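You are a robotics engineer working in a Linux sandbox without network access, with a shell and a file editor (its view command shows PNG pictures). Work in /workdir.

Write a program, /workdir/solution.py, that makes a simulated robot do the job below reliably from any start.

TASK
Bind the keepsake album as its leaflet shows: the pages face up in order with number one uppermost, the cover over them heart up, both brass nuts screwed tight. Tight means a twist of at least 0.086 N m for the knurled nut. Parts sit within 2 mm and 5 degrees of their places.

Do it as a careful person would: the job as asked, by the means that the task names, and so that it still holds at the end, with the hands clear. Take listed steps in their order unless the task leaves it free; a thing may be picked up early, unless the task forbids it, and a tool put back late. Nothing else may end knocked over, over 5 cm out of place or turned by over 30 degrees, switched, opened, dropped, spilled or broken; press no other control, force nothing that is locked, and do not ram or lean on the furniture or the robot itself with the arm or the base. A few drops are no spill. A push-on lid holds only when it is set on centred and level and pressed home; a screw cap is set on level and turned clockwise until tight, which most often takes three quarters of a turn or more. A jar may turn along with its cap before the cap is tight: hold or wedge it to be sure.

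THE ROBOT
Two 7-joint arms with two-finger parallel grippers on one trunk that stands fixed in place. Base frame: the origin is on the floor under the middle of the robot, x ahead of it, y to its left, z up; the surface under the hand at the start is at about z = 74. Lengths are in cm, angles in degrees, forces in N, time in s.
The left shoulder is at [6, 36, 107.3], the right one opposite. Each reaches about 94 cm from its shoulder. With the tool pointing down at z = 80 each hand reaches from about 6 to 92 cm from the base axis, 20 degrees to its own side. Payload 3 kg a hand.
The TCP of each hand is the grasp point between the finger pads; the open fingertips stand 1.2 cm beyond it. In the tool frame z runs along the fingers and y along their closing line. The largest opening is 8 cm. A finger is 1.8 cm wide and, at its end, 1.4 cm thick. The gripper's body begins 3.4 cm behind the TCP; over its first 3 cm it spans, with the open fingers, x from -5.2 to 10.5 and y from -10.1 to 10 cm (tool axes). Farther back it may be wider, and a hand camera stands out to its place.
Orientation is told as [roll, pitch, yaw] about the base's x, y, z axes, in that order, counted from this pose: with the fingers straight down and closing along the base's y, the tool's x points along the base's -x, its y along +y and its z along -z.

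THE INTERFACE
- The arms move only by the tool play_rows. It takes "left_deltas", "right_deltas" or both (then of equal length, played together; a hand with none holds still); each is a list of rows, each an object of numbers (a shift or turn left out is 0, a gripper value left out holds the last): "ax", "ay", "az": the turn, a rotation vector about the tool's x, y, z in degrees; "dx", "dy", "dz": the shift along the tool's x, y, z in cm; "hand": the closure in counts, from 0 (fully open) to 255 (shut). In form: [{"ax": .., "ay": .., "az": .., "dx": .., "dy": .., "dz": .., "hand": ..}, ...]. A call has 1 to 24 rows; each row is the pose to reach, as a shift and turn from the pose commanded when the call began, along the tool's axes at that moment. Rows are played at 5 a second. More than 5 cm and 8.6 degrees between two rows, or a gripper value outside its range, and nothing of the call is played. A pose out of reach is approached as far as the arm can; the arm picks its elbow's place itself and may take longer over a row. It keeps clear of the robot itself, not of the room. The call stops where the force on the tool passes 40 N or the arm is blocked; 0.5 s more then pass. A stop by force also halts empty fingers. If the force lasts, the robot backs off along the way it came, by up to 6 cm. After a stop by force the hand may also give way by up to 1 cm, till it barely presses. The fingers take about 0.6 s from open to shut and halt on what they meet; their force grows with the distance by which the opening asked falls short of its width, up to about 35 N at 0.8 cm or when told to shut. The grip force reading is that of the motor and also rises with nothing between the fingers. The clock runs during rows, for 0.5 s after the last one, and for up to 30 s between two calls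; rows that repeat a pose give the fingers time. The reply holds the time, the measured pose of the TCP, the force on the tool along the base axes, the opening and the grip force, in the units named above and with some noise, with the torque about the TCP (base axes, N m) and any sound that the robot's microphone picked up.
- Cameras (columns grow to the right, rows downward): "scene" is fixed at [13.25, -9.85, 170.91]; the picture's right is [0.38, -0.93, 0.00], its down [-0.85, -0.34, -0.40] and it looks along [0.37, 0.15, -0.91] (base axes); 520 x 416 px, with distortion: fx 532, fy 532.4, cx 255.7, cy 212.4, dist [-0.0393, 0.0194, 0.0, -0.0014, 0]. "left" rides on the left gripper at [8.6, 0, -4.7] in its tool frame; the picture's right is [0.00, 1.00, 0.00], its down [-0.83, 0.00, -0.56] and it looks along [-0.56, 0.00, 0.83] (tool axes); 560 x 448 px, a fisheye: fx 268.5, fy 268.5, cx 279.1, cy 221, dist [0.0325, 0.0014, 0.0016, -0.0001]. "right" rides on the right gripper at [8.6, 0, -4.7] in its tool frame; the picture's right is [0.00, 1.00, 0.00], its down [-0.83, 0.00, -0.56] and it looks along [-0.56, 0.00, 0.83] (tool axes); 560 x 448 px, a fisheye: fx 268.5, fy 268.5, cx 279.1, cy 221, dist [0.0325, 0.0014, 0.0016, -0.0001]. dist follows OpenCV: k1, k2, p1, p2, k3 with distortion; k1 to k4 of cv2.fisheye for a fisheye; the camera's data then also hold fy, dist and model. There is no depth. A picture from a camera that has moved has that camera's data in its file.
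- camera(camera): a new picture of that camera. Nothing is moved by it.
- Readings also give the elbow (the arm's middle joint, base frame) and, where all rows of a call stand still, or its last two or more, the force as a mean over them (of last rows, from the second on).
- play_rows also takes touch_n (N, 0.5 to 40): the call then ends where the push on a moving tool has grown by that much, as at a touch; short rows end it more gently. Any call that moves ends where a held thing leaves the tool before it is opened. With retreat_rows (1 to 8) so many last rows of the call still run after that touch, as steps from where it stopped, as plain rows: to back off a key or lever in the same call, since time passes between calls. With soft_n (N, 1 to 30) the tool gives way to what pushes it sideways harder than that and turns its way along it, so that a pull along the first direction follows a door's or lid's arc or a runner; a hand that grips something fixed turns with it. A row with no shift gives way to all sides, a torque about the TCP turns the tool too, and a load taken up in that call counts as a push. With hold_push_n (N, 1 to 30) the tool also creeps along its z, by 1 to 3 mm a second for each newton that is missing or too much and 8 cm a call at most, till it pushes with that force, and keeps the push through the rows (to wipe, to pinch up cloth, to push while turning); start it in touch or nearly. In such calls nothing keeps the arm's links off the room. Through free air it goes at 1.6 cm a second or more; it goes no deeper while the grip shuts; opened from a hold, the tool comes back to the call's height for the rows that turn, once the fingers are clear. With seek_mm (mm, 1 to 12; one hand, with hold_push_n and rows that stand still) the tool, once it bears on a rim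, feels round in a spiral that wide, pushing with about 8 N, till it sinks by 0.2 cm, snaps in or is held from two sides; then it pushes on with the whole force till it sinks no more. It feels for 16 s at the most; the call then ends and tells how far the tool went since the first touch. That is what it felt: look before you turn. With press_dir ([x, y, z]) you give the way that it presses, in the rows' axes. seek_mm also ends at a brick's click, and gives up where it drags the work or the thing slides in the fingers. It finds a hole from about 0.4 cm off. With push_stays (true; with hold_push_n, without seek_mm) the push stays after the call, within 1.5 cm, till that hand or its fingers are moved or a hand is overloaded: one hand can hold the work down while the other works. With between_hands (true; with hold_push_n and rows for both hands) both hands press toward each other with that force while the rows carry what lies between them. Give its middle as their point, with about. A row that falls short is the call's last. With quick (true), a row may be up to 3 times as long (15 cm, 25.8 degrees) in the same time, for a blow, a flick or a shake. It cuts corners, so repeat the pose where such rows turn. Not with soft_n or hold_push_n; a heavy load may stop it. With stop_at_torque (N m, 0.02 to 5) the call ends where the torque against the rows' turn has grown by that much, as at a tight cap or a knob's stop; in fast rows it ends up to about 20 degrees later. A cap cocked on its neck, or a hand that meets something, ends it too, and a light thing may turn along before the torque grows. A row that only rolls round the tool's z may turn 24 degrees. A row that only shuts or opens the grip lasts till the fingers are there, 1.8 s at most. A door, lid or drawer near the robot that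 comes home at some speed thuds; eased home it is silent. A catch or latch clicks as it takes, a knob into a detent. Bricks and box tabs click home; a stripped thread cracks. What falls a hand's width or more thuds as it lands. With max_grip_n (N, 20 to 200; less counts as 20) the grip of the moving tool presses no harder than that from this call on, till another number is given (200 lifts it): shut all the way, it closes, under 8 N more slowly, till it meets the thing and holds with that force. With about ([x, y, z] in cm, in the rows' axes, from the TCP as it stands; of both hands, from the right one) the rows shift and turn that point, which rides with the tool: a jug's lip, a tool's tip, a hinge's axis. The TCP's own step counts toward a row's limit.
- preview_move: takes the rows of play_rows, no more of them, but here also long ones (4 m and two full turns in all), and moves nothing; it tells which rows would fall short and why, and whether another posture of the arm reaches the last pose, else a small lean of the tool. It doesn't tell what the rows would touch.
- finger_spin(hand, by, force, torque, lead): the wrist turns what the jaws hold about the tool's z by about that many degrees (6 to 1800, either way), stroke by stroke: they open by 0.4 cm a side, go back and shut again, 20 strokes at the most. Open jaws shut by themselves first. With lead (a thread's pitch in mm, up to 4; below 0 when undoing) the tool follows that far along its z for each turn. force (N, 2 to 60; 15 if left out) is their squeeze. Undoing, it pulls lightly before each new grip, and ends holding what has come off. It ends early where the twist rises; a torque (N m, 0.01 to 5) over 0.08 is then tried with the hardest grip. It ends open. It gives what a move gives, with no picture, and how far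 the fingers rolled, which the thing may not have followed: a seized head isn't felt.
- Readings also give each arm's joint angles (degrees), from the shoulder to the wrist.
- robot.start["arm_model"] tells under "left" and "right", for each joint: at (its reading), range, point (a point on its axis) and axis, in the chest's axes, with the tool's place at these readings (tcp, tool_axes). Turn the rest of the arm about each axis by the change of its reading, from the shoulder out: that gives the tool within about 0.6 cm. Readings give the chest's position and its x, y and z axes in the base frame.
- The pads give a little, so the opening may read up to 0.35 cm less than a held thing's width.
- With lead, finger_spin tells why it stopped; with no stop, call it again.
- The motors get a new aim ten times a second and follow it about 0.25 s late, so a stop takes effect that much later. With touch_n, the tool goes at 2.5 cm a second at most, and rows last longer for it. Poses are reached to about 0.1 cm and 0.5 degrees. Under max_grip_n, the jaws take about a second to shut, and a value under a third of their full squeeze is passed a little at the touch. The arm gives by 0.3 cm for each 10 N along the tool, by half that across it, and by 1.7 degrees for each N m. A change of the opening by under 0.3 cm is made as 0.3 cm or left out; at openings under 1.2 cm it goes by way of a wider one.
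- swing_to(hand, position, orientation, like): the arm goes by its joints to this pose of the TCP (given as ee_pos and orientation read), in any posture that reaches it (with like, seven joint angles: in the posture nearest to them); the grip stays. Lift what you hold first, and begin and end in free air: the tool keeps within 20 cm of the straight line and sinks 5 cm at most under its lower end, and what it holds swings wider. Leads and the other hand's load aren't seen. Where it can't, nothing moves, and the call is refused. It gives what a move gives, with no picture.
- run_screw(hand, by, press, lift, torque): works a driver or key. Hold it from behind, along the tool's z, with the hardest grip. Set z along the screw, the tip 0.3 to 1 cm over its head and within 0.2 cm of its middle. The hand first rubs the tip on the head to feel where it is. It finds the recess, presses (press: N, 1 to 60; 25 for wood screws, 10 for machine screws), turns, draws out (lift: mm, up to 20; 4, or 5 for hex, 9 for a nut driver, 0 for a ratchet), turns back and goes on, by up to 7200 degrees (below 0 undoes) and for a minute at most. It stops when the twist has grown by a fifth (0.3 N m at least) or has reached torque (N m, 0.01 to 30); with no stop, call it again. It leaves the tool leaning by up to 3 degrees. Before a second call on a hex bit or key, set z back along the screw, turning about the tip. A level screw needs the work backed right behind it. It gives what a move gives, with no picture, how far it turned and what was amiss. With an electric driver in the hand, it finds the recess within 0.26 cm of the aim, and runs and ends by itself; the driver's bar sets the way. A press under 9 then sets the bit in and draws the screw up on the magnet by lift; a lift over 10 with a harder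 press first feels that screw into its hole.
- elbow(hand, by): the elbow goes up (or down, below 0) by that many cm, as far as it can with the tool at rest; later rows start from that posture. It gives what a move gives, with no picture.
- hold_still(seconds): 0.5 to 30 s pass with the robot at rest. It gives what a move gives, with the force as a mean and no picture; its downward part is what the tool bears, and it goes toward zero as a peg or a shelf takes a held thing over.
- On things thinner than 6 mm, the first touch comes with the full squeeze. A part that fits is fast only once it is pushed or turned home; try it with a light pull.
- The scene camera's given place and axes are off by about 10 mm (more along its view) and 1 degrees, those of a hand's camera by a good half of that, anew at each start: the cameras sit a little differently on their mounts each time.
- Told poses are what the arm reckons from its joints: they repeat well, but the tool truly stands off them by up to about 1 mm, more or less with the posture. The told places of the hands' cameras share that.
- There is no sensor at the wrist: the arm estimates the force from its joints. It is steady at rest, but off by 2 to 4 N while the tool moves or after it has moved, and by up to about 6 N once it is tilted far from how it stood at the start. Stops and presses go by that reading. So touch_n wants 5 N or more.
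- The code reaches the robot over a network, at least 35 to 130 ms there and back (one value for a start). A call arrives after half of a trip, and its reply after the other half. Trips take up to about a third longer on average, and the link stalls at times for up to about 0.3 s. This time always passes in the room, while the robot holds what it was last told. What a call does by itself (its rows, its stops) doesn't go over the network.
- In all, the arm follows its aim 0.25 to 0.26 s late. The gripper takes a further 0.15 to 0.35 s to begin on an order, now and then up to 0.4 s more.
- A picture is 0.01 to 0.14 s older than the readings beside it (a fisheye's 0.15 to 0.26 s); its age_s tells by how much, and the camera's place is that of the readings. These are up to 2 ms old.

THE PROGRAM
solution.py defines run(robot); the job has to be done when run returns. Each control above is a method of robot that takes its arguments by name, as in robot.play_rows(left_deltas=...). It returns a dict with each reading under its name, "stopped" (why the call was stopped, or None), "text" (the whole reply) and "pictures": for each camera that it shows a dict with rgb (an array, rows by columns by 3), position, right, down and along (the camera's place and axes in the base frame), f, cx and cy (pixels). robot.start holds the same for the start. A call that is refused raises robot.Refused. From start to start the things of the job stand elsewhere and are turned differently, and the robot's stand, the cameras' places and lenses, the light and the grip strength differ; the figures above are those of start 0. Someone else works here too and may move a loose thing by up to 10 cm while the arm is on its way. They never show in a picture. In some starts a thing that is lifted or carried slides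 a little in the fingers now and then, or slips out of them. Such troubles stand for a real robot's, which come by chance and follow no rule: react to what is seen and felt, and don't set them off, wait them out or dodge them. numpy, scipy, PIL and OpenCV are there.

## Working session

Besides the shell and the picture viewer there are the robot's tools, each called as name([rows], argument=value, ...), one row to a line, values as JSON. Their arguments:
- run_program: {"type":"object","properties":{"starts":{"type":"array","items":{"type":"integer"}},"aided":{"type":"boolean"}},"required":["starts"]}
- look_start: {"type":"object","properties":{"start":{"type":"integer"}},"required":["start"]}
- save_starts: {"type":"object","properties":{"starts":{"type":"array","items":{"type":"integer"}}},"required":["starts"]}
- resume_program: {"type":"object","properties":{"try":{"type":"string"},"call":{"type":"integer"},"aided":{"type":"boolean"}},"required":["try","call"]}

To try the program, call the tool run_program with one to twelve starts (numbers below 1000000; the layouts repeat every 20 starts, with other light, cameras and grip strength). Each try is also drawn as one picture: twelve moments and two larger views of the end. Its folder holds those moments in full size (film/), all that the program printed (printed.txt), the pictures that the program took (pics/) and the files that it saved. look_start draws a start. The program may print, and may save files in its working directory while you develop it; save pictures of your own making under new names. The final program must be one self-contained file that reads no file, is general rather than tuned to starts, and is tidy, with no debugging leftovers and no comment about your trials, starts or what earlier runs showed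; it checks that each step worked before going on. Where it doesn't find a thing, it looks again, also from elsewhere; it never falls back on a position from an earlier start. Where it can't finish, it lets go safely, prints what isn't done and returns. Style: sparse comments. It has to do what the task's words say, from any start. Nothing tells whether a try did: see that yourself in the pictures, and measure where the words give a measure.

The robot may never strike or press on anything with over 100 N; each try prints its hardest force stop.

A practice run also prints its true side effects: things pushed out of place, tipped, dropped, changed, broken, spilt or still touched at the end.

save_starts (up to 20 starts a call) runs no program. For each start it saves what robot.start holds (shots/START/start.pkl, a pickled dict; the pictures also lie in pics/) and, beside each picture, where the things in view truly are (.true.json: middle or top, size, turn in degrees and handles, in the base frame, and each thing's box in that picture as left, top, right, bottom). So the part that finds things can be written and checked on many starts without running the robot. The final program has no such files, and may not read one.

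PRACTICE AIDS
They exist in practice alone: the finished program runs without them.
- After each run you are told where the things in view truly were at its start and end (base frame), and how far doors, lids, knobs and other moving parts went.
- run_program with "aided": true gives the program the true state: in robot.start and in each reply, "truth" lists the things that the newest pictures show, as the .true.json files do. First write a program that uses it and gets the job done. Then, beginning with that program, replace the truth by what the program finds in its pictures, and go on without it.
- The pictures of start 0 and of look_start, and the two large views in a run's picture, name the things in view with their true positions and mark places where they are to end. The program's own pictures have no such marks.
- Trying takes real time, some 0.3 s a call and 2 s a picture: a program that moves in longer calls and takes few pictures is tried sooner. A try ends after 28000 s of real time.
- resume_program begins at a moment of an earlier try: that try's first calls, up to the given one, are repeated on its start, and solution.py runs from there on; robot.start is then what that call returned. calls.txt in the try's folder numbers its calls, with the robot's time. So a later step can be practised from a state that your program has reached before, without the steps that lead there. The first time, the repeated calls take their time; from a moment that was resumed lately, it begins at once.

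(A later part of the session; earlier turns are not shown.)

```bash
cd /workdir && cat src/c_arm.py
```

```text
# ---------------------------------------------------------------- arms

class Arm:
    def __init__(self, robot, side, readings):
        self.robot, self.side, self.readings = robot, side, readings
        self.sign = 1 if side == "left" else -1
        self.model = {k: np.array(v, float) for k, v in robot.start["arm_model"][side].items()}
        self.chest = Pose(np.array(readings["chest axes"]).T, np.array(readings["chest position"]))
        self.shoulder = self.chest(self.model["point"][0])
        self.mount = Mount(self.tool.inverse() @ told_pose(robot.start["pictures"][side]))
        self.mat = TABLE_GUESS + MAT_THICK
        self.aim = self.tool
        self.home = None
        self.calibrated = self.parked = False

    def read(self, name):
        return np.array(self.readings[f"{self.side}_{name}"], float)

    @property
    def tool(self):
        roll, pitch, yaw = self.read("orientation")
        return Pose(tool_axes(yaw, pitch, roll), self.read("ee_pos"))

    @property
    def opening(self):
        return float(self.read("width"))

    def call(self, control, **arguments):
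        reply = getattr(self.robot, control)(**arguments)
        self.readings.update(reply)
        return reply

    def look(self):
        self.call("hold_still", seconds=0.5)
        return View(self.robot.camera(camera=self.side)["pictures"][self.side], self.mount, self.opening)

    def forward(self, joints):
        m, pose = self.model, self.chest
        for R, point in zip(turn(m["axis"] * (joints - m["at"])[:, None]), m["point"]):
            pose = pose @ Pose(R, point - R @ point)
        return pose @ Pose(m["tool_axes"].T, m["tcp"])

    def posture(self, pose):
        """Joint angles for a pose with the elbow as upright as may be, or None."""
        low, high = self.model["range"].T + np.array([[4], [-4]])
        bearing = -self.sign * heading(pose.p - self.shoulder)
        wrist = wrap(bearing + self.sign * yaw_of(pose) + 45) - 45
        rest = np.array([bearing, 25, 0, 125, 0, 35, wrist])

        def miss(joints):
            off = pose.inverse() @ self.forward(joints)
            return np.concatenate([off.p * 3, rotvec(off.R), (joints - rest) * [0.02, 0, 0.03, 0, 0.02, 0, 0]])

        for swivel in (0, 25, -25):
            start = np.clip(rest + swivel * np.array([1, 0, -1, 0, 1, 0, 0]), low + 1, high - 1)
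            found = least_squares(miss, start, bounds=(low, high), xtol=1e-4, ftol=1e-4, max_nfev=40)
            if np.abs(found.fun[:6]).max() < 0.3:
                return found.x
        return None

    def reaches(self, *poses):
        return all(self.posture(pose) is not None for pose in poses)

    def play(self, poses, **options):
        """Plays the poses and rests at the last. True unless something stopped the arm."""
        poses = [*poses, poses[-1]]
        self.parked = False
        for k in range(0, len(poses), 24):
            part = poses[k:k + 24]
            steps = [self.aim.inverse() @ pose for pose in part]
            rows = [dict(zip(("dx", "dy", "dz", "ax", "ay", "az"), map(float, [*s.p, *rotvec(s.R)]))) for s in steps]
            reply = self.call("play_rows", **{f"{self.side}_deltas": rows}, **options)
            if reply["stopped"] or "out of reach" in reply["text"]:
                self.aim = self.tool
                return False
            self.aim = part[-1]
        return True

    def glide(self, *poses, step=3.5, **options):
        """Straight lines through the poses."""
        path = [self.aim]
        for end in poses:
            start = path[-1]
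            shift, spin = end.p - start.p, rotvec(start.R.T @ end.R)
            count = int(max(1, np.ceil(np.linalg.norm(shift) / step), np.ceil(np.linalg.norm(spin) / 7.5)))
            path += [Pose(start.R @ turn(spin * f), start.p + shift * f) for f in np.arange(1, count + 1) / count]
        return self.play(path[1:], **options)

    def lower(self, pose, step=0.15):
        """Feels its way down to a pose and gives how far short of it a firm touch came."""
        for _ in range(4):
            before = self.tool.p[2]
            if self.glide(pose, step=step, touch_n=7):
                return 0.0
            if before - self.tool.p[2] < 0.12:
                break
        return float(self.tool.p[2] - pose.p[2])

    def rise(self, height):
        """Straight up, till the TCP is at least that far over the mat."""
        if self.aim.p[2] < self.mat + height:
            self.glide(self.aim.at_height(self.mat + height), step=1.5)

    def swing(self, pose):
        joints = self.posture(pose)
        if joints is None:
            return False
        angles = Rotation.from_matrix(pose.R @ tool_axes(0)).as_euler("xyz", degrees=True)
        try:
            reply = self.call("swing_to", hand=self.side, position=pose.p.tolist(),
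                              orientation=angles.tolist(), like=joints.tolist())
        except self.robot.Refused:
            return False
        self.parked = False
        self.aim = self.tool if reply["stopped"] else pose
        return not reply["stopped"]

    def move(self, pose):
        """Near poses in a line, far ones by the joints, well over the table."""
        if np.linalg.norm(pose.p - self.aim.p) < 14 and np.linalg.norm(rotvec(self.aim.R.T @ pose.R)) < 32:
            return self.glide(pose)
        self.rise(SWING_HEIGHT)
        over = pose.at_height(max(pose.p[2], self.mat + SWING_HEIGHT))
        return self.swing(over) and (over.p[2] == pose.p[2] or self.glide(pose))

    def carry(self, pose, height):
        """Takes a held thing low over the table to above a pose."""
        over = pose.at_height(max(pose.p[2], self.mat + height))
        joints = self.posture(over)
        if joints is None:
            return False
        self.rise(height)
        if abs(joints[6] - self.read("joint angles")[6]) > 150:
            return self.move(over)
        return self.glide(over, step=2.5)

    def park(self):
        if not self.parked:
            self.rise(SWING_HEIGHT)
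            self.parked = self.swing(tool_pose(self.shoulder + [34, 0, 20], 0))

    def grip(self, opening, force=GENTLE_GRIP):
        row = {"hand": float(np.clip(255 * (1 - opening / 8), 0, 255))}
        self.call("play_rows", **{f"{self.side}_deltas": [row] * 2}, max_grip_n=force)
        self.home = None

    def holds(self, width):
        return abs(self.opening - width + 0.08) < 0.3

    def take(self, width):
        self.grip(0)
        self.home = self.aim
        return self.holds(width)

    def put_back(self):
        """Sets what is still held down where it belongs, and lets go."""
        if self.home is None:
            return
        if self.opening > 0.8 and self.carry(self.home, CARRY_HEIGHT):
            self.glide(self.home.shifted(UP * 1.2), step=1.5)
            self.lower(self.home)
        self.grip(min(self.opening + 1.6, 8))

    def spin(self, by, torque):
        """Turns a nut with the fingers. True if the twist rose to the torque."""
        reply = self.call("finger_spin", hand=self.side, by=by, lead=float(np.copysign(10 * PITCH, by)), torque=torque, force=15)
        self.aim = self.tool
        return "twist" in (reply["stopped"] or "")
```

```bash
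cd /workdir && sed -n 1,420p src/d_job.py
```

```text
# ---------------------------------------------------------------- the job

def over(sheet_pose, x, height):
    """The tool over a sheet, closing across it, with the camera toward the holes."""
    return sheet_pose @ Pose(FLIP, np.array([x, 0.0, height]))


def levelled(pose):
    return level_pose(*pose.p, heading(pose.R[:, 0]))


def with_axis(pose, z):
    z = unit(z)
    x = unit(np.cross([0, 1, 0] if abs(z[1]) < 0.7 else [1, 0, 0], z))
    return Pose(np.stack([x, np.cross(z, x), z], -1), pose.p)


def lies(nut):
    return 45 < nut.tilt < 135


def middle_height(nut):
    return NUT_R if lies(nut) else NUT_HEIGHT / 2


def finger_drop(pitch):
    """How far the fingertips hang under the TCP."""
    return TIP * np.cos(np.radians(pitch)) + 0.9 * abs(np.sin(np.radians(pitch)))


def crowding(chart, blocked, tool, inner, opening):
    """How much of the ground that the fingers sweep in closing is taken."""
    x, y = np.meshgrid(np.linspace(-1.1, 1.1, 12), np.linspace(inner, opening / 2 + 1.6, 14))
    return sum(chart.read(blocked, tool(np.stack([x, s * y, np.full(x.shape, TIP)], -1))).mean() for s in (1, -1))


class Job:
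    def __init__(self, robot):
        readings = dict(robot.start)
        self.left, self.right = self.arms = [Arm(robot, side, readings) for side in HANDS]
        self.places, self.scores, self.homes = {}, {}, {}
        self.album, self.album_lost = None, False
        self.stack, self.tight = [], []
        self.spots, self.rejected = [], []
        self.misses = 0

    @property
    def stack_height(self):
        return sum(sheet.thick for sheet in self.stack)

    @property
    def yaw(self):
        """The tool's yaw that has the camera toward the robot, square to the album."""
        return wrap(heading(self.album.R[:, 0]) % 180 - 90)

    @property
    def stray(self):
        """A level shift that is another after each miss, so that no look is repeated."""
        return turn(UP * 137 * self.misses)[:, 0] * (self.misses > 0)

    def beside(self, depth, left):
        """A point by the album; depth counts toward the leaflet."""
        return self.album.p + turn(UP * self.yaw) @ [depth, left, 0]

    def depth(self, point):
        return (point - self.album.p) @ turn(UP * self.yaw)[:, 0]

    def free(self, arm):
        for other in self.arms:
            if other is not arm:
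                other.park()
        return arm

    def use(self, arm):
        if not self.free(arm).calibrated:
            self.calibrate(arm)
            self.free(arm)
        return arm

    # ------------------------------------------------------------ looking round

    def overview(self, arm, point, height, yaw):
        arm.move(tool_pose(point, yaw).at_height(arm.mat + height))
        return arm.look()

    def note_sheets(self, view, sheets):
        chart = Chart((50, 0), np.array([27, 52]), TABLE_GUESS + 2, 3)
        for sheet in sheets:
            score, pose = search_sheet(sheet, view, chart, range(0, 360, 10))
            score -= 0.005 * np.linalg.norm((pose.p - view.camera.p)[:2])
            on_leaflet = self.album and self.depth(pose.p) > 15
            if score > max(0.35, self.scores.get(sheet, 0)) and not on_leaflet:
                self.scores[sheet], self.places[sheet] = score, pose

    def survey(self):
        for arm in self.arms:
            arm.grip(8)
            view = self.overview(arm, [46, 28 * arm.sign, 0], 25, -90 * arm.sign)
            learn_cast(view, Chart((50, 0), np.array([25, 50]), arm.mat, 3))
            self.note_sheets(view, [*SHEETS, BACK])

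    def look_for(self, sheet):
        """Looks over the whole table again, from other places, till the sheet shows plainly."""
        self.scores.pop(sheet, None)
        self.places.pop(sheet, None)
        for _ in range(2):
            self.misses += 1
            for arm, y, yaw in ((self.left, 0, 0), (self.left, 24, 0), (self.right, -26, 0), (self.left, 4, -90)):
                self.free(arm).grip(8)
                self.note_sheets(self.overview(arm, [48, y, 0] + 4 * self.stray, 24, yaw), [sheet])
                if self.scores.get(sheet, 0) > 0.6:
                    break
            if sheet in self.places:
                return
        raise Trouble(f"{sheet.name} is nowhere to be seen")

    def calibrate(self, arm):
        """Finds the true seat of the arm's camera from a loose page seen from all round."""
        for attempt in range(4):
            pages = [s for s in SHEETS[:4] if s in self.places and s not in self.stack]
            pages.sort(key=lambda s: np.linalg.norm(self.places[s].p[:2] - [48, 25 * arm.sign]))
            if not pages:
                self.look_for(SHEETS[3 - attempt])
                continue
            page = pages[attempt // 2 % len(pages)]
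            near = self.places[page]
            half_turn = -180 if self.free(arm) is self.left else 90
            views = []
            for yaw, pitch, x, y, height in ((half_turn, 0, 3, 0, 10), (0, 0, 5, 6, 11), (0, 0, 5, -6, 11),
                                             (0, 30, 0, 0, 10), (0, -12, 3, 0, 11), (-90, 0, 5, 0, 11), (-90, 0, 0, 0, 4)):
                pose = tool_pose(near.p, yaw, pitch)
                if arm.move(pose.shifted(-pose.R @ [x, y, height])):
                    views.append(arm.look())
            if len(views) >= 5:
                found = find_sheet(page, views[-2], near, 10, np.arange(0, 360, 10))
                found = calibrate(page, found.pose, views)
                if found.share > 0.45:
                    self.places[page] = found.pose
                    drop = PAGE_THICK + RISER * (found.pose.p[2] > arm.mat + PAGE_THICK + RISER / 2)
                    arm.mat, arm.calibrated = found.pose.p[2] - drop, True
                    return
            self.look_for(page)
        raise Trouble(f"the {arm.side} camera could not be calibrated")

    def find_album(self, arm):
        """Finds the back cover, or the top of the stack on it, and by the posts which way it points."""
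        top = self.stack[-1] if self.stack else BACK
        for _ in range(3):
            if top not in self.places:
                self.look_for(top)
            near = self.places[top]
            self.use(arm).grip(8)
            arm.move(tool_pose(near.p + [5, 0, 10] + self.stray, 0))
            views = [arm.look()]
            found = find_sheet(top, views[0], near, 11, np.arange(0, 360, 6))
            if found.share > 0.4:
                arm.move(tool_pose(found.pose.p + [1, 3, 6] + self.stray, 0))
                views.append(arm.look())
                pose = fit(top, levelled(found.pose), views, (0.5, 0.5, 0.5, 0.3, 0.3, 2)).pose
                ways = [levelled(pose).nudged([0, 0, -self.stack_height, 0, 0, a]) for a in (0, 180)]
                if self.album:
                    ways = [max(ways, key=lambda way: way.R[:, 0] @ self.album.R[:, 0])]
                best = max((fit(POSTS, way, views, (0.2, 0.2, 0.2, 0.01, 0.01, 1), (6, 4, 3, 2)) for way in ways),
                           key=lambda f: f.share)
                if best.share > 0.4 or self.album:
                    self.album, self.album_lost = best.pose if best.share > 0.4 else ways[0], False
                    self.reseat(arm, self.homes.setdefault(BACK, self.album))
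                    self.places[top] = self.album.shifted(UP * self.stack_height)
                    return
            del self.places[top]
        raise Trouble("the posts could not be found")

    def measure_posts(self, arm, posts, views):
        spread = (0.3, 0.3, 0.15, 0.01, 0.01, 2 if len(posts.tips) == 2 else 0.01)
        fits = []
        for x, y in ((0, 0), (0.4, 0), (-0.4, 0), (0, 0.4), (0, -0.4)):
            fits.append(fit(posts, self.album.nudged([x, y, 0, 0, 0, 0]), views, spread, (10, 6, 4, 2)))
            if fits[-1].share > 0.65:
                break
        best = max(fits, key=lambda f: f.share)
        self.album_lost = best.share < 0.5
        if self.album_lost:
            self.misses += 1
        else:
            self.album = best.pose.at_height(arm.mat + BACK_THICK)
        return not self.album_lost

    # ------------------------------------------------------------ the album as a whole

    def clasp(self, arm):
        """Closes the fingers on the sides of the whole stack, well away from the posts."""
        for x in (-3, -1):
            arm.grip(7.4)
            top = over(self.album, x, TIP + self.stack_height)
            if arm.move(top.shifted(UP * 2.5)) and arm.glide(top.shifted(UP * 0.4), step=1.5):
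                if arm.lower(over(self.album, x, TIP - 0.25), 0.3) < 0.3:
                    arm.grip(0)
                    return True
                arm.rise(SWING_HEIGHT)
        return False

    def reseat(self, arm, holder):
        """Sets the album back between the corners that hold it, if it has left them."""
        ends = [[-HALF_LENGTH, 0, 0], [HALF_LENGTH, 0, 0]]
        if np.abs(self.album(ends) - holder(ends)).max() > 0.3 and self.clasp(arm):
            arm.home = holder @ self.album.inverse() @ arm.aim
            arm.put_back()
            arm.rise(SWING_HEIGHT)
            self.album = holder

    def square(self, arm):
        """Evens the edges of the stack."""
        if self.clasp(arm) and arm.opening > 2 * HALF_WIDTH + 0.04:
            arm.grip(6.4)
            arm.grip(0, FULL_GRIP)
        if arm.opening > 2 * HALF_WIDTH + 0.15:
            print("The edges of the stack are not quite even.")
        arm.grip(7.4)

    # ------------------------------------------------------------ pages and cover

    def seat(self, sheet):
        return self.album.shifted(UP * (self.stack_height + sheet.thick))

    def is_seated(self, sheet, pose):
        off = self.seat(sheet).inverse() @ pose
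        shift = np.abs(off([HOLE_X, 0, 0]) - [HOLE_X, 0, 0])
        return (shift < [0.25, 0.25, 0.35]).all() and off.tilt < 2.5 and abs(heading(off.R[:, 0])) < 3

    def locate_sheet(self, arm, sheet):
        """Measures the sheet's place from two near views. Gives the first of them, or None."""
        near = self.places[sheet]
        arm.grip(7.4)
        for _ in range(3):
            if not arm.move(over(levelled(near), -4, 9)):
                return None
            high = arm.look()
            found = fit(sheet, near, [high], (1, 1, 1, 3, 3, 5), (10, 8, 5, 3, 2))
            if found.share < 0.7:
                found = max(found, find_sheet(sheet, high, near, 12, np.arange(0, 360, 6)), key=lambda f: f.share)
            if found.share < 0.4:
                return None
            near = self.places[sheet] = found.pose
            close = over(levelled(near), 0, 3.4)
            close = close.at_height(max(close.p[2], arm.mat + CARRY_HEIGHT - 0.5))
            if np.linalg.norm(high.tool.p - over(levelled(near), -4, 9).p) > 5 or not arm.move(close):
                continue
            low = arm.look()
            found = fit(sheet, near, [high, low], (0.5, 0.5, 0.5, 4, 4, 2))
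            if fit(sheet, found.pose, [low], [1e-3] * 6, (2,)).share > 0.4:
                self.places[sheet] = found.pose
                return high
        return None

    def feel_face(self, arm, pose):
        """The pose of a level sheet, with its height taken by touch."""
        arm.grip(1.5)
        arm.glide(over(pose, 0, TIP + 0.6), step=1.5)
        touched = arm.lower(over(pose, 0, TIP - 0.7), 0.1) > 0
        felt = pose.at_height(arm.tool.p[2] - TIP) if touched else pose
        arm.glide(over(felt, 0, TIP + 0.6))
        arm.grip(7.4)
        return felt

    def pick_sheet(self, arm, sheet, view):
        """Takes the sheet by its long edges. Gives its pose in the tool's frame, or None."""
        pose, reach = self.places[sheet], sheet.thick
        chart = Chart(pose.p, 10, pose.p[2], 8)
        colour, seen = chart.lay(view)
        blocked = off_mat(colour) & seen
        if pose.tilt < 2.5:
            pose = levelled(pose)
            on_risers = abs(pose.p[2] - sheet.thick - RISER - arm.mat) < 0.2 and np.linalg.norm(pose.p - self.album.p) > 14
            # Elsewhere it may lie on another sheet, which the fingers must not catch.
            pose, reach = (pose, reach + 0.25) if on_risers else (self.feel_face(arm, pose), reach - 0.09)
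        x = min((0, 1, 2, 3), key=lambda x: crowding(chart, blocked, over(pose, x, 0), 3.3, 7.4) + 0.04 * x)
        arm.glide(over(pose, x, TIP + 0.6), step=1.5)
        short = arm.lower(over(pose, x, TIP - reach))
        if short < reach - 0.12:
            if short:
                arm.glide(arm.aim.shifted(UP * 0.03))
            if arm.take(2 * HALF_WIDTH):
                held = Pose(FLIP, (arm.tool.inverse() @ pose).p * [1, 0, 1])
                arm.home = self.homes.setdefault(sheet, pose) @ held.inverse()
                return held
            arm.grip(7.4)
        arm.rise(SWING_HEIGHT)
        return None

    def held_sheet(self, sheet, held, view):
        """The sheet's pose in the fingers now; it may have slid or tipped since it was last seen."""
        spread = (0.5, 0.2, 0.2, 1.5, 5, 2)
        best = fit(sheet, view.tool @ held, [view], spread, (10, 8, 5, 3, 2))
        if best.share < 0.75:
            starts = [view.tool @ held.nudged([x, 0, 0, 0, tip, 0]) for x in (0, -0.7, 0.7) for tip in (0, -7, 7)]
            best = max([best, *(fit(sheet, s, [view], spread, (12, 8, 5, 3, 2)) for s in starts)], key=lambda f: f.share)
        return view.tool.inverse() @ best.pose if best.share > 0.5 else None

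    def thread_sheet(self, arm, sheet, held):
        """Lowers the held sheet over both posts and lets it go on the stack."""
        def tool_at(underside, back=0.0):
            return self.album.nudged([-back, 0, underside + sheet.thick, 0, 0, 0]) @ held.inverse()

        holes = [[HOLE_X, HOLE_Y, 0], [HOLE_X, -HOLE_Y, 0]]
        if not arm.carry(tool_at(POST_HEIGHT + 1.0, 2.6), CARRY_HEIGHT):
            return False
        for _ in range(5):
            lookout = tool_at(POST_HEIGHT + 0.8, 2.6).shifted(0.7 * self.album_lost * self.stray)
            if not arm.glide(lookout, step=1.5) or not arm.holds(2 * HALF_WIDTH):
                return False
            view = arm.look()
            held = self.held_sheet(sheet, held, view)
            if held is None or angle_between(held.R[:, 2], -UP) > 12:
                return False
            if not self.measure_posts(arm, POSTS, [view]):
                continue
            fingers = max(TIP - held.p[2] - sheet.thick, 0)
            last = self.stack_height + fingers + 0.06
            if not arm.glide(tool_at(POST_HEIGHT + 0.8), tool_at(POST_HEIGHT + 0.25), step=1.0):
                continue
            short = arm.lower(tool_at(max(POST_HEIGHT - 0.55, last)))
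            if not arm.holds(2 * HALF_WIDTH):
                return False
            view = arm.look()
            now = self.held_sheet(sheet, held, view)
            if now is not None:
                here = (self.album.inverse() @ view.tool @ now)(holes)
                held = now
                sunk = here[:, 2].max() < POST_HEIGHT + sheet.thick - 0.25
                if short < 0.25 and sunk and np.abs(here - holes)[:, :2].max() < 0.2:
                    if last < POST_HEIGHT - 0.55:
                        arm.lower(arm.aim.shifted(UP * (last - POST_HEIGHT + 0.55)), 0.25)
                    arm.grip(6.8)
                    return True
            arm.rise(CARRY_HEIGHT)
        return False

    def bind(self, sheet):
        for _ in range(8):
            if sheet not in self.places:
                self.look_for(sheet)
            home = self.homes.get(sheet, self.places[sheet])
            arm = self.use(self.right if home.p[1] < self.album.p[1] else self.left)
            if self.album_lost:
                self.find_album(arm)
            view = self.locate_sheet(arm, sheet)
            if view is None:
                del self.places[sheet]
                continue
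            if self.is_seated(sheet, self.places[sheet]):
                return
            held = self.pick_sheet(arm, sheet, view)
            if held is None:
                continue
            if self.thread_sheet(arm, sheet, held):
                seat = self.places[sheet] = self.seat(sheet)
                arm.glide(arm.aim.shifted(UP * 3), over(seat, -2, 6), step=1.5)
                found = fit(sheet, seat, [arm.look()], (0.3, 0.3, 0.3, 3, 3, 3))
                if found.share > 0.5 and self.is_seated(sheet, found.pose):
                    return
            elif arm.holds(2 * HALF_WIDTH):
                arm.put_back()
                self.places[sheet] = self.homes[sheet]
            else:
                print(f"The fingers have lost {sheet.name}; looking for it.")
                self.places[sheet] = levelled(arm.tool @ held).at_height(arm.mat + RISER)
        raise Trouble(f"{sheet.name} would not go onto the posts")

    # ------------------------------------------------------------ nuts

    def note_nuts(self, arm, view):
        posts = self.album(POSTS.tips) + UP * 0.1
        for place, _ in brass_blobs(view, arm.mat + 0.7):
            ray = unit(place - view.camera.p)
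            on_post = np.linalg.norm(np.cross(posts - view.camera.p, ray), axis=1).min() < 1.1
            known = any(np.linalg.norm(place - spot) < 1.6 for spot in self.spots + self.rejected)
            if not on_post and not known and -30 < self.depth(place) < 16 and abs(place[1] - self.album.p[1]) < 46:
                self.spots.append(place)

    def next_spot(self):
        """Where a loose nut seems to be. Brass on the album itself may be its lettering, so that comes last."""
        def on_album(spot):
            return (np.abs(self.album.inverse()(spot)[:2]) < [HALF_LENGTH + 1, HALF_WIDTH + 1]).all()

        for arm, depth, left, yaw in ((self.left, -13, -2, 0), (self.right, -4, -22, 90), (self.left, -4, 22, -90),
                                      (self.left, 0, 0, 0), (self.right, -10, -26, 0), (self.left, -10, 24, 0)):
            if any(not on_album(spot) for spot in self.spots):
                break
            self.use(arm).grip(8)
            self.note_nuts(arm, self.overview(arm, self.beside(depth, left) + 2 * self.stray, 21, self.yaw + yaw))
        if self.spots:
            self.spots.sort(key=on_album)
            return self.spots.pop(0)
        self.rejected.clear()
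        self.misses += 1
        return None

    def nut_views(self, arm, spot, places):
        """Views of a spot that lies at these places in the tool's frame, with the hand kept off the leaflet."""
        views = []
        yaws = (0, 40, -40, 80, -80) if self.depth(spot) < 3 else (0,)
        for place in places:
            for pitch, yaw in product((0, 20, -15), yaws):
                pose = tool_pose(spot + self.stray, self.yaw + yaw, pitch)
                pose = pose.shifted(-pose.R @ place)
                excess = max(self.depth(pose.p) - max(self.depth(spot), 11), 0)
                pose = pose.shifted(-excess * turn(UP * self.yaw)[:, 0])
                pose = pose.at_height(max(pose.p[2], arm.mat + CARRY_HEIGHT))
                if arm.reaches(pose) and arm.move(pose):
                    views.append(arm.look())
                    break
        return views

    def support(self, arm, nut):
        """The height of what the nut rests on."""
        z = nut.p[2] - middle_height(nut)
        known = min((arm.mat, arm.mat - MAT_THICK, self.album.p[2] + self.stack_height), key=lambda k: abs(k - z))
        return known if abs(known - z) < 0.35 else z
```

```bash
cd /workdir && sed -n '421,$p' src/d_job.py
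```

```text
    def plan_grasp(self, arm, nut, view):
        """The freest grasp with the nut's axis square to the closing line, as the tool's pose and an opening."""
        ground = self.support(arm, nut)
        middle = nut.at_height(ground + middle_height(nut)).p
        chart = Chart(middle, 5, max(ground, arm.mat) + 0.2, 12)
        colour, seen = chart.lay(view)
        if ground == arm.mat:
            inland = (np.abs(self.depth(chart.points) + 3.5) < 14.5) & (np.abs(chart.points[..., 1] - self.album.p[1]) < 35)
            blocked = off_mat(colour) & inland | (is_brass(colour) > 0.5)
        else:
            blocked = ~off_mat(colour) if ground < arm.mat else is_brass(colour) > 0.5
        hidden = np.linalg.norm(np.cross(chart.points - view.camera.p, unit(middle - view.camera.p)), axis=-1) < 1.2
        blocked &= seen & ~hidden
        if lies(nut):
            closed = heading(nut.R[:, 2]) + 180
            yaws = [(closed, 0.0), (closed + 180, 1.5)]
        else:
            yaws = [(self.yaw - arm.sign * a, abs(a) / 400) for a in range(-45, 135, 15)]
        pitches = [(-20, 0.0), (0, 0.5)] if nut.tilt > 135 else [(0, 0.0), (-20, 2.0)]

        def placed(yaw, pitch, x, opening):
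            tool = tool_pose(middle, yaw, pitch)
            along = (ground + 0.22 + finger_drop(pitch) - middle[2]) / np.cos(np.radians(pitch))
            tool = tool.shifted(-tool.R @ [x, 0, along])
            return 6 * crowding(chart, blocked, tool, NUT_R, opening) + abs(x) + (3.2 - opening) / 7, tool, opening

        options = []
        for (yaw, yaw_cost), (pitch, pitch_cost) in product(yaws, pitches + [(20, 2.0)]):
            a = np.radians(yaw - self.yaw)
            extent = max(2.3 * abs(np.cos(a)) + 10 * abs(np.sin(a)), -10.5 * np.cos(a)) + 6 * (pitch > 0)
            near_leaflet = max(self.depth(middle) + extent - 16.5, 0)
            cost, *grasp = min((placed(yaw, pitch, x, opening) for x in (0, 0.25, -0.25, 0.5, -0.5) for opening in (3.2, 2.5)),
                               key=lambda option: option[0])
            options.append((cost + yaw_cost + pitch_cost + near_leaflet, *grasp))
        options.sort(key=lambda option: option[0])
        return next((o[1:] for o in options if arm.reaches(o[1], o[1].at_height(arm.mat + CARRY_HEIGHT))), None)

    def pick_nut(self, arm, spot):
        """Takes the nut at a spot. Gives its pose in the tool's frame, z toward the closed end, or None."""
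        arm.grip(3.2)
        views = self.nut_views(arm, spot, ((7.5, 0, 7), (1, 4 * arm.sign, 4.5)))
        nut = measure_nut(views, spot) if views else None
        if nut is None:
            self.rejected.append(spot)
            return None
        for _ in range(2):
            nut = with_axis(nut, closed_end(nut, views))
            plan = self.plan_grasp(arm, nut, views[0])
            if plan is None:
                return None
            tool, opening = plan
            if not arm.move(tool.at_height(max(tool.p[2] + 2.8, arm.mat + CARRY_HEIGHT - 0.5))):
                return None
            views.append(arm.look())
            again = measure_nut(views, nut.p)
            if again is None or np.linalg.norm(again.p - nut.p) > 0.6:
                return None
            again = with_axis(again, closed_end(again, views))
            nut, same = again, angle_between(again.R[:, 2], nut.R[:, 2]) < 30
            if same:
                break
        plan = self.plan_grasp(arm, nut, views[0])
        if plan is not None and angle_between(plan[0].R[:, 1], tool.R[:, 1]) < 20:
            tool, opening = plan
        nut = nut.at_height(self.support(arm, nut) + middle_height(nut))
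        arm.grip(opening)
        arm.glide(tool.at_height(arm.aim.p[2]), tool.shifted(UP * 1.8), step=1.5)
        if arm.lower(tool, 0.25) < 0.3:
            if arm.take(2 * NUT_R):
                held = arm.tool.inverse() @ nut
                return with_axis(Pose(held.R, held.p * [1, 0, 1]), held.R[:, 2] * [1, 0, 1])
            arm.grip(opening)
        arm.rise(CARRY_HEIGHT)
        self.spots.insert(0, nut.p)
        return None

    def stage_nut(self, arm, held):
        """Sets the held nut on the free mat before the album, tipped toward standing if it doesn't yet."""
        needed = wrap(heading([-held.R[2, 2], held.R[0, 2]]) - 45) + 45
        upright = abs(needed) < 30
        pitch = needed if upright else 55 * (needed > 0)
        places = [self.beside(depth, left) for left in (0, -6, 6, -12, 11) for depth in (-13.5, -11.5)]
        places = [p for p in places if all(np.linalg.norm((p - s)[:2]) > 6.5 for s in self.spots)]
        yaws = (0, -45 * arm.sign) if upright else (-90 * arm.sign, 90 * arm.sign)
        for place, yaw in product(places, yaws):
            tool = tool_pose(place, self.yaw + yaw, pitch)
            lowest = min((tool @ held)(Nut.cloud)[:, 2].min() - tool.p[2], -finger_drop(pitch))
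            tool = tool.at_height(arm.mat - lowest + 0.06)
            if arm.reaches(tool, tool.at_height(arm.mat + SWING_HEIGHT)):
                break
        else:
            raise Trouble("there is no room to set a nut down")
        if arm.carry(tool, CARRY_HEIGHT) and arm.holds(2 * NUT_R):
            arm.glide(tool.shifted(UP * 0.9), step=1.5)
            arm.lower(tool)
            self.spots.insert(0, (tool @ held).p)
            arm.grip(3.4)
        arm.put_back()
        arm.rise(SWING_HEIGHT)

    def over_post(self, side, depth, height):
        """The upright tool, counted from the tip of a post."""
        tip = self.album([HOLE_X, side * HOLE_Y, POST_HEIGHT])
        return tool_pose(tip + turn(UP * self.yaw) @ [depth, 0, height], self.yaw)

    def start_nut(self, arm, held, side):
        """Sets the held nut onto a post. False leaves it in the fingers, if it is still there."""
        if not arm.carry(self.over_post(side, 6.5, 3.2), CARRY_HEIGHT) or not arm.holds(2 * NUT_R):
            return False
        views = [arm.look()]
        arm.glide(self.over_post(side, 2.8, 2.3), step=1.5)
        views.append(arm.look())
        if not self.measure_posts(arm, Posts([side]), views) or not arm.holds(2 * NUT_R):
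            return False
        seen = fit(NUT, views[1].tool @ held, views[1:], (0.1, 0.1, 0.05, 2, 2, 0.01), (8, 5, 3, 2))
        now = views[1].tool.inverse() @ seen.pose
        if seen.share < 0.4 or np.linalg.norm(now.p - held.p) > 0.15 or np.hypot(*now.p[:2]) > 0.2:
            return False

        def mouth_at(height):
            tool = self.over_post(side, 0, height)
            return tool.shifted(-tool.R @ (now.p + UP * NUT_HEIGHT / 2))

        if not arm.glide(mouth_at(0.7), mouth_at(0.25), step=1.0):
            return False
        arm.lower(mouth_at(-0.35), 0.1)
        return arm.holds(2 * NUT_R)

    def nut_gap(self, arm, side):
        """How far the nut on a post stands over the cover, or None if there is none on it."""
        foot = self.album([HOLE_X, side * HOLE_Y, self.stack_height])
        arm.grip(3.2)
        arm.glide(arm.aim.shifted(UP * 2), step=1.5)
        views = self.nut_views(arm, foot, ((6, 0, 5), (0, 0, 4)))
        fits = [fit(NUT_TOP, Pose(np.eye(3), foot + UP * (NUT_HEIGHT / 2 + gap)), views, (0.2, 0.2, 0.3, 2, 2, 0.01))
                for gap in (0, 0.4)]
        best = max(fits, key=lambda f: f.share)
        off = best.pose.p - foot
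        return off[2] - NUT_HEIGHT / 2 if best.share > 0.45 and np.hypot(*off[:2]) < 0.35 else None

    def straddle(self, arm, side, gap):
        """Brings the open fingers round a nut that sits on a post."""
        height = self.stack_height + gap + 0.25 + TIP - POST_HEIGHT
        arm.grip(3.2, FULL_GRIP)
        arm.move(self.over_post(side, 0, height + 2))
        arm.lower(self.over_post(side, 0, height), 0.25)

    def screw(self, arm, side):
        """Turns the nut down till it is tight on the cover. A nut that won't go down is taken off again."""
        for _ in range(3):
            twisted = any(arm.spin(1080, SEAT_TORQUE) for _ in range(3))
            twisted = arm.spin(40, FINAL_TORQUE) or twisted
            gap = self.nut_gap(arm, side)
            if gap is None:
                return False
            if gap < 0.3 and twisted:
                return True
            self.straddle(arm, side, gap)
        if gap < 0.3:
            print("The fingers slip on a nut that is down on the cover; its twist could not be measured.")
            return True
        arm.spin(-1800, FINAL_TORQUE)
        if arm.take(2 * NUT_R):
            self.stage_nut(arm, Pose(FLIP, UP * 0.8))
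        return False

    def refind_nut(self, arm, side):
        """Straddles a nut that has come to sit on the post without the fingers."""
        gap = self.nut_gap(arm, side)
        if gap is not None:
            self.straddle(arm, side, gap)
        return gap is not None

    def bring_nut(self, side):
        """One attempt to get a nut onto a post. True leaves the left fingers round it there."""
        spot = self.next_spot()
        if spot is None:
            return self.refind_nut(self.use(self.left), side)
        upright = tool_pose(spot, self.yaw)
        able = [a for a in self.arms if a.reaches(upright.shifted(UP * 0.7), upright.shifted(UP * CARRY_HEIGHT))]
        arm = self.use(able[0] if able else min(self.arms, key=lambda a: np.linalg.norm(spot - a.shoulder)))
        held = self.pick_nut(arm, spot)
        if held is None:
            self.misses += 1
            return False
        ready = arm is self.left and angle_between(held.R[:, 2], -UP) < 5 and abs(held.p[0]) < 0.15
        if ready and self.start_nut(arm, held, side):
            return True
        if arm.holds(2 * NUT_R):
            self.stage_nut(arm, held)
            return False
        print("The fingers have lost a nut; looking for it.")
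        at_post = np.linalg.norm(arm.tool.p - self.over_post(side, 0, 1.5).p) < 1.5
        return ready and at_post and self.refind_nut(arm, side)

    def fasten(self, side):
        for _ in range(16):
            if self.album_lost:
                self.find_album(self.left)
            if self.bring_nut(side) and self.screw(self.left, side):
                return
        raise Trouble("a nut could not be screwed on")

    def do(self):
        self.survey()
        self.find_album(self.right)
        for sheet in SHEETS:
            self.bind(sheet)
            self.stack.append(sheet)
        for side in sorted((1, -1), key=lambda s: self.depth(self.album([0, s, 0]))):
            self.fasten(side)
            self.tight.append(side)
        self.square(self.use(self.left))

    def undone(self):
        missing = [f"{sheet.name} is not on the posts" for sheet in SHEETS if sheet not in self.stack]
        return missing + [f"{2 - len(self.tight)} of the nuts not tight"] * (len(self.tight) < 2)


def run(robot):
    job = Job(robot)
    try:
        job.do()
        print("The album is bound.")
    except Exception as trouble:
        print(f"Stopped: {trouble}. Not done: {'; '.join(job.undone()) or 'evening the stack'}.")
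    for arm in job.arms:
        arm.put_back()
        arm.park()
```

```bash
cd /workdir && cat src/*.py > solution.py && python -c "import solution" && mkdir -p dev/src_v3 && cp src/*.py dev/src_v3/ && cat dev/chaos.py dev/mk.sh dev/tr.sh dev/off.py dev/wrap.py dev/trace.py; ls runs/014_start216 | head; cat runs/014_start216/printed.txt | head -40
```

```text
# ---- dev chaos: lets go of things at random, to practise recovery
import random as _rnd
_C = {'n': 0, 'rng': None, 'busy': False, 'moved': False}
_play0 = Arm.play
def _play(s, poses, **o):
    if _C['rng'] is None: _C['rng'] = _rnd.Random(float(s.robot.start['left_ee_pos'][0]) + float(s.robot.start['pictures']['left']['rgb'].mean()) + SALT)
    r = _C['rng']
    p = 0.10 if s.opening > 4 else 0.22
    if s.home is not None and s.opening > 1 and not _C['busy'] and _C['n'] < (4 if s.opening > 4 else 7) and r.random() < p:
        _C['n'] += 1
        k = r.randrange(len(poses)); _play0(s, poses[:k + 1], **o)
        home = s.home; s.grip(s.opening + 0.7); s.call('hold_still', seconds=0.5); s.grip(0); s.home = home
        print('  CHAOS drop at', s.tool.p, 'w', s.opening)
        return False
    return _play0(s, poses, **o)
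Arm.play = _play
_bind0 = Job.bind
def _bind(s, sheet):
    _bind0(s, sheet)
    r = _C['rng']
    if not _C['moved'] and r.random() < 0.06:
        _C['moved'] = _C['busy'] = True
        s.stack.append(sheet); arm = s.use(s.left)
        if s.clasp(arm):
            d = [r.uniform(-1, 1) * r.choice((0.6, 4)), r.uniform(-1, 1) * r.choice((0.6, 4)), 0, 0, 0, r.uniform(-8, 8)]
            arm.home = arm.aim.nudged(d); arm.put_back(); arm.rise(9); print('  CHAOS album moved', np.round(d, 1))
        s.stack.pop(); _C['busy'] = False
Job.bind = _bind
SALT = 0
#!/bin/bash
cd /workdir; cat src/*.py $@ dev/trace.py dev/wrap.py > solution.py; python3 -m py_compile solution.py; date
#!/bin/bash
# tr.sh RUN FROMCALL TOCALL
awk -v a=$2 -v b=$3 '{ if (match($0,/\[[0-9]+[] ]/) && RSTART<8) n=substr($0,RSTART+1,RLENGTH-2)+0; if (n>=a && n<=b) print }' runs/$1/trace.txt | grep -v 'changed by as much\|closed_end\|plan_grasp\|lower -> 0.00\|fingers rolled' | sed 's/  */ /g; s/d nut/N/g' | cut -c1-${4:-170}
import sys,pickle,time
sys.path.insert(0,'/workdir/dev')
import glob
exec(''.join(open(f).read() for f in sorted(glob.glob('/workdir/src/*.py'))))
from mont import mont
np.set_printoptions(precision=2,suppress=True,linewidth=200)
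class FakeRobot:
    def __init__(s,n): s.start=pickle.load(open(f'/workdir/shots/{n}/start.pkl','rb'))
def mk(l,m):
    return View(l[2],m,l[3][l[1]+'_width'])
SEAT=Pose(Rotation.from_matrix(np.array([[0,1,0],[-0.8272,0,-0.5619],[-0.5619,0,0.8272]]).T).as_matrix(),np.array([8.55,0,-4.78]))
def draw(shape,pose,v,k=2,crop=None):
    im=cv2.resize(np.uint8(255*(v.rgb/255)**0.75),None,fx=k,fy=k,interpolation=cv2.INTER_CUBIC)
    e=find_edges(shape,pose,v,2)
    if e is not None:
        p,uv,n,w=e; q=v.project(pose(p))
        for a,b,c in zip(q,uv,w):
            cv2.circle(im,tuple(np.int32(np.round((a+.5)*k-.5))),1,(0,255,255) if c>0.3 and np.linalg.norm(a-b)<1 else (255,0,0),-1)
    else: q=v.project(pose.p[None])
    if crop: im=cv2.getRectSubPix(im,(crop[0]*k,crop[1]*k),tuple(map(float,(q.min(0)+q.max(0))/2*k)))
    return im
def load(run):
    L=pickle.load(open(f'/workdir/runs/{run}/log.pkl','rb')); V={}
    for l in L:
        R,p,o,c=l[3]['mount']; m=Mount(Pose(R,p)); m.offset=o; m.cast=c; V[l[0]]=mk(l,m); V[l[0]].rd=l[3]
    return V


# ---- dev wrapper
import pickle as _pk, time as _tm
class _Rec:
    def __init__(s, r):
        s._r = r; s.start = r.start; s.Refused = r.Refused; s.log = []; s.last = dict(r.start); s.n = 0
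    def __getattr__(s, name):
        f = getattr(s._r, name)
        def g(**k):
            s.n += 1
            try: o = f(**k)
            except s.Refused as e:
                print('  REFUSED', name, e); raise
            if name != 'preview_move':
                s.last.update({a: b for a, b in o.items() if a != 'pictures'})
                if o.get('stopped'): print('  [%d] STOP' % s.n, name, o['stopped'][:150])
                if 'out of reach' in o['text']: print('  [%d] SHORT' % s.n, [l for l in o['text'].split('\n') if 'out of reach' in l][0][:250])
                if name == 'finger_spin': print('   ', [l for l in o['text'].split('\n') if l.startswith(('fingers', 'strokes', 'sound', 'heard'))])
                snd = [l for l in o['text'].split('\n') if any(w in l for w in ('thud', 'crack', 'click', 'sound'))]
                if snd: print('  [%d] SOUND' % s.n, snd)
            if name == 'camera':
                c = k['camera']; s.log.append((s.n, c, o['pictures'][c], dict(s.last)))
            return o
        return g
_run = run
def run(robot):
    global REC
    np.set_printoptions(precision=2, suppress=True, linewidth=200)
    REC = _Rec(robot)
    import sys, io, re
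    real, sys.stdout = sys.stdout, io.StringIO()
    try: _run(REC)
    finally:
        text, sys.stdout = sys.stdout.getvalue(), real
        open('trace.txt', 'w').write(text)
        _pk.dump(REC.log, open('log.pkl', 'wb'))
        keys = 'CHAOS album|left the tool|REFUSED|SHORT|SOUND|> look_for|passed its limit|blocked|screw -> False|Stopped|Error|could not|slip'
        for l in [l for l in text.split('\n') if re.search(keys, l) and 'stage_nut -> ' not in l][:8]: print(re.sub(' +', ' ', l).replace('play_rows stopped in row', '')[:64])


# ---- dev trace
def _fmt(x):
    if isinstance(x, Fit): return 'Fit(%s %.2f)' % (_fmt(x.pose), x.share)
    if isinstance(x, Pose): return '<%s r%s>' % (x.p, np.round(rotvec(x.R), 1) if x.R[2,2] > -0.5 else 'f'+str(np.round(rotvec(x.R@FLIP), 1)))
    if isinstance(x, Arm): return x.side
    if isinstance(x, Sheet): return x.name
    if isinstance(x, (View, Job, Chart, Posts, Nut, Mount)): return type(x).__name__[0]
    if isinstance(x, (list, tuple)): return '[' + ' '.join(_fmt(a) for a in x) + ']'
    if isinstance(x, (float, np.floating)): return '%.2f' % x
    return str(x)
_depth = [0]
def _truth(names):
    return ' '.join('%s%s y%s t%s' % (t['name'][-5:], t['centre'], t['yaw'], t['tilt']) for t in REC.last.get('truth', []) if any(n in t['name'] for n in names))
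def _trace(owner, name, enter=False, truth=False):
    f = owner[name] if isinstance(owner, dict) else getattr(owner, name)
    def g(*a, **k):
        pad = ' ' * _depth[0]
        if enter: print('%s[%d t%.0f] > %s %s' % (pad, REC.n, REC.last['t'], name, _fmt([x for x in a if not isinstance(x, Job)])))
        _depth[0] += 1
        try: r = f(*a, **k)
        finally: _depth[0] -= 1
        names = [x.name.replace('the ', '') for x in a if isinstance(x, Sheet)] or ['nut']
        print('%s[%d] %s -> %s %s' % (pad, REC.n, name, _fmt(r), _truth(names) if truth else ''))
        return r
    if isinstance(owner, dict): owner[name] = g
    else: setattr(owner, name, g)
for _n in ('bind', 'fasten', 'calibrate', 'find_album', 'look_for', 'pick_nut', 'stage_nut', 'start_nut', 'screw', 'square', 'straddle', 'clasp', 'feel_face', 'reseat'): _trace(Job, _n, True, _n != 'calibrate')
for _n in ('locate_sheet', 'pick_sheet', 'held_sheet', 'thread_sheet', 'is_seated', 'nut_gap'): _trace(Job, _n, False, True)
for _n in ('measure_posts', 'next_spot', 'plan_grasp'): _trace(Job, _n)
for _n in ('calibrate', 'measure_nut', 'closed_end'): _trace(globals(), _n)
_trace(Arm, 'lower'); _trace(Arm, 'put_back'); _trace(Arm, 'spin', True, True)
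_fit = fit
FITS = []
def fit(shape, start, views, *a, **k):
    r = _fit(shape, start, views, *a, **k)
    import sys
    who = sys._getframe(1).f_code.co_name
    if who in ('measure_posts', 'find_album', 'bind', 'start_nut', 'nut_gap', 'held_sheet'): print(' ' * _depth[0], ' fit', who, _fmt(r))
    return r
_look = Arm.look
def _lk(s):
    v = _look(s); REC.log[-1][3]['mount'] = (s.mount.seat.R, s.mount.seat.p, s.mount.offset.copy(), s.mount.cast.copy()); return v
Arm.look = _lk

_do = Job.do
def _d(s):
    try: _do(s)
    except Exception:
        import traceback; traceback.print_exc(); print(traceback.format_exc()); raise
Job.do = _d
_sq = Job.square
def _s(s, arm):
    print('BEFORE', _truth(['page', 'cover', 'nut'])); _sq(s, arm); s.overview(arm, s.beside(2, 0), 10, 0); print('AFTER', _truth(['page', 'cover', 'nut']))
Job.square = _s
calls.txt
film
film.png
log.pkl
pics
printed.txt
solution.py
trace.txt
Traceback (most recent call last):
  File "solution.py", line 1478, in _d
    try: _do(s)
         ~~~^^^
  File "solution.py", line 1380, in do
    self.fasten(side)
    ~~~~~~~~~~~^^^^^^
  File "solution.py", line 1451, in g
    try: r = f(*a, **k)
             ~^^^^^^^^^
  File "solution.py", line 1371, in fasten
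    raise Trouble("a nut could not be screwed on")
<run_path>.Trouble: a nut could not be screwed on
 CHAOS album moved [-2.1 0.1 0. 0. 0. 3.6]
 [289 t401] > look_for [page one]
 raise Trouble("a nut could not be screwed on")
<run_path>.Trouble: a nut could not be screwed on
Stopped: a nut could not be screwed on. Not done: 1 of the nuts 
```

```bash
cd /workdir && for s in 200 201 202 212 213 214 215 216 218 219; do echo "== $s"; cat runs/014_start$s/printed.txt | cut -c1-200 | head -24; done; for s in 100 101 102 103 104 105 106 107 108 109 110 111; do echo "== $s"; cat runs/013_start$s/printed.txt | cut -c1-200 | head; tail -1 runs/013_start$s/calls.txt | cut -c1-100; done
```

```text
== 200
== 201
 [334] STOP  5 (left hand): the force on the tool passed its lim
 [401] screw -> False d nut[49.3, 13.8, 75.8] y-47.0 t90 d nut[4
 [468] screw -> False d nut[50.9, 13.6, 75.8] y140.0 t90 d nut[4
== 202
 [59 t74] > look_for [page four]
 [85] STOP  5 (right hand): the held thing left the tool; the co
 CHAOS album moved [-0.5 3.2 0. 0. 0. 1.4]
== 212
 [59 t72] > look_for [page four]
 [221] STOP  4 (left hand): the held thing left the tool; the co
 [227 t293] > look_for [the cover]
 [255 t330] > look_for [the cover]
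== 213
Traceback (most recent call last):
  File "solution.py", line 1478, in _d
    try: _do(s)
         ~~~^^^
  File "solution.py", line 1380, in do
    self.fasten(side)
    ~~~~~~~~~~~^^^^^^
  File "solution.py", line 1451, in g
    try: r = f(*a, **k)
             ~^^^^^^^^^
  File "solution.py", line 1371, in fasten
    raise Trouble("a nut could not be screwed on")
<run_path>.Trouble: a nut could not be screwed on
 [178] STOP  4 (right hand): the held thing left the tool; the c
 [184 t242] > look_for [page one]
 CHAOS album moved [ 0.4 -2.1 0. 0. 0. 7.8]
 [406] STOP  2 (left hand): the held thing left the tool; the co
 [408] screw -> False d nut[48.3, 5.5, 78.4] y-154.0 t0 d nut[39
 [482] STOP  4 (left hand): the held thing left the tool; the co
 [695] screw -> False d nut[48.3, 5.2, 78.0] y-115.0 t0 d nut[50
 raise Trouble("a nut could not be screwed on")
== 214
Traceback (most recent call last):
  File "solution.py", line 1478, in _d
    try: _do(s)
         ~~~^^^
  File "solution.py", line 1377, in do
    self.bind(sheet)
    ~~~~~~~~~^^^^^^^
  File "solution.py", line 1451, in g
    try: r = f(*a, **k)
             ~^^^^^^^^^
  File "solution.py", line 1419, in _bind
    _bind0(s, sheet)
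    ~~~~~~^^^^^^^^^^
  File "solution.py", line 1117, in bind
    raise Trouble(f"{sheet.name} would not go onto the posts")
<run_path>.Trouble: page one would not go onto the posts
 [128 t167] > look_for [page three]
 [148] STOP  4 (left hand): the held thing left the tool; the co
 CHAOS album moved [ 0.2 -3. 0. 0. 0. 0.5]
 [231 t300] > look_for [page one]
Stopped: page one would not go onto the posts. Not done: page on
== 215
Traceback (most recent call last):
  File "solution.py", line 1478, in _d
    try: _do(s)
         ~~~^^^
  File "solution.py", line 1377, in do
    self.bind(sheet)
    ~~~~~~~~~^^^^^^^
  File "solution.py", line 1451, in g
    try: r = f(*a, **k)
             ~^^^^^^^^^
  File "solution.py", line 1419, in _bind
    _bind0(s, sheet)
    ~~~~~~^^^^^^^^^^
  File "solution.py", line 1117, in bind
    raise Trouble(f"{sheet.name} would not go onto the posts")
<run_path>.Trouble: page one would not go onto the posts
 [128 t170] > look_for [page three]
 CHAOS album moved [ 0.2 -0.4 0. 0. 0. -2.8]
Stopped: page one would not go onto the posts. Not done: page on
== 216
Traceback (most recent call last):
  File "solution.py", line 1478, in _d
    try: _do(s)
         ~~~^^^
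  File "solution.py", line 1380, in do
    self.fasten(side)
    ~~~~~~~~~~~^^^^^^
  File "solution.py", line 1451, in g
    try: r = f(*a, **k)
             ~^^^^^^^^^
  File "solution.py", line 1371, in fasten
    raise Trouble("a nut could not be screwed on")
<run_path>.Trouble: a nut could not be screwed on
 CHAOS album moved [-2.1 0.1 0. 0. 0. 3.6]
 [289 t401] > look_for [page one]
 raise Trouble("a nut could not be screwed on")
<run_path>.Trouble: a nut could not be screwed on
Stopped: a nut could not be screwed on. Not done: 1 of the nuts 
== 218
 [206 t278] > look_for [the cover]
== 219
Traceback (most recent call last):
  File "solution.py", line 1478, in _d
    try: _do(s)
         ~~~^^^
  File "solution.py", line 1377, in do
    self.bind(sheet)
    ~~~~~~~~~^^^^^^^
  File "solution.py", line 1451, in g
    try: r = f(*a, **k)
             ~^^^^^^^^^
  File "solution.py", line 1419, in _bind
    _bind0(s, sheet)
    ~~~~~~^^^^^^^^^^
  File "solution.py", line 1117, in bind
    raise Trouble(f"{sheet.name} would not go onto the posts")
<run_path>.Trouble: page three would not go onto the posts
 CHAOS album moved [-0.1 -3.8 0. 0. 0. 4.4]
Stopped: page three would not go onto the posts. Not done: page 
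== 100
276 600.8 s swing_to
== 101
284 603.8 s swing_to
== 102
284 627.2 s swing_to
== 103
309 639.3 s swing_to
== 104
356 718.3 s swing_to
== 105
317 644.0 s swing_to
== 106
298 632.1 s swing_to
== 107
278 609.0 s swing_to
== 108
278 611.3 s swing_to
== 109
307 629.9 s swing_to
== 110
275 621.9 s swing_to
== 111
372 729.7 s swing_to
```

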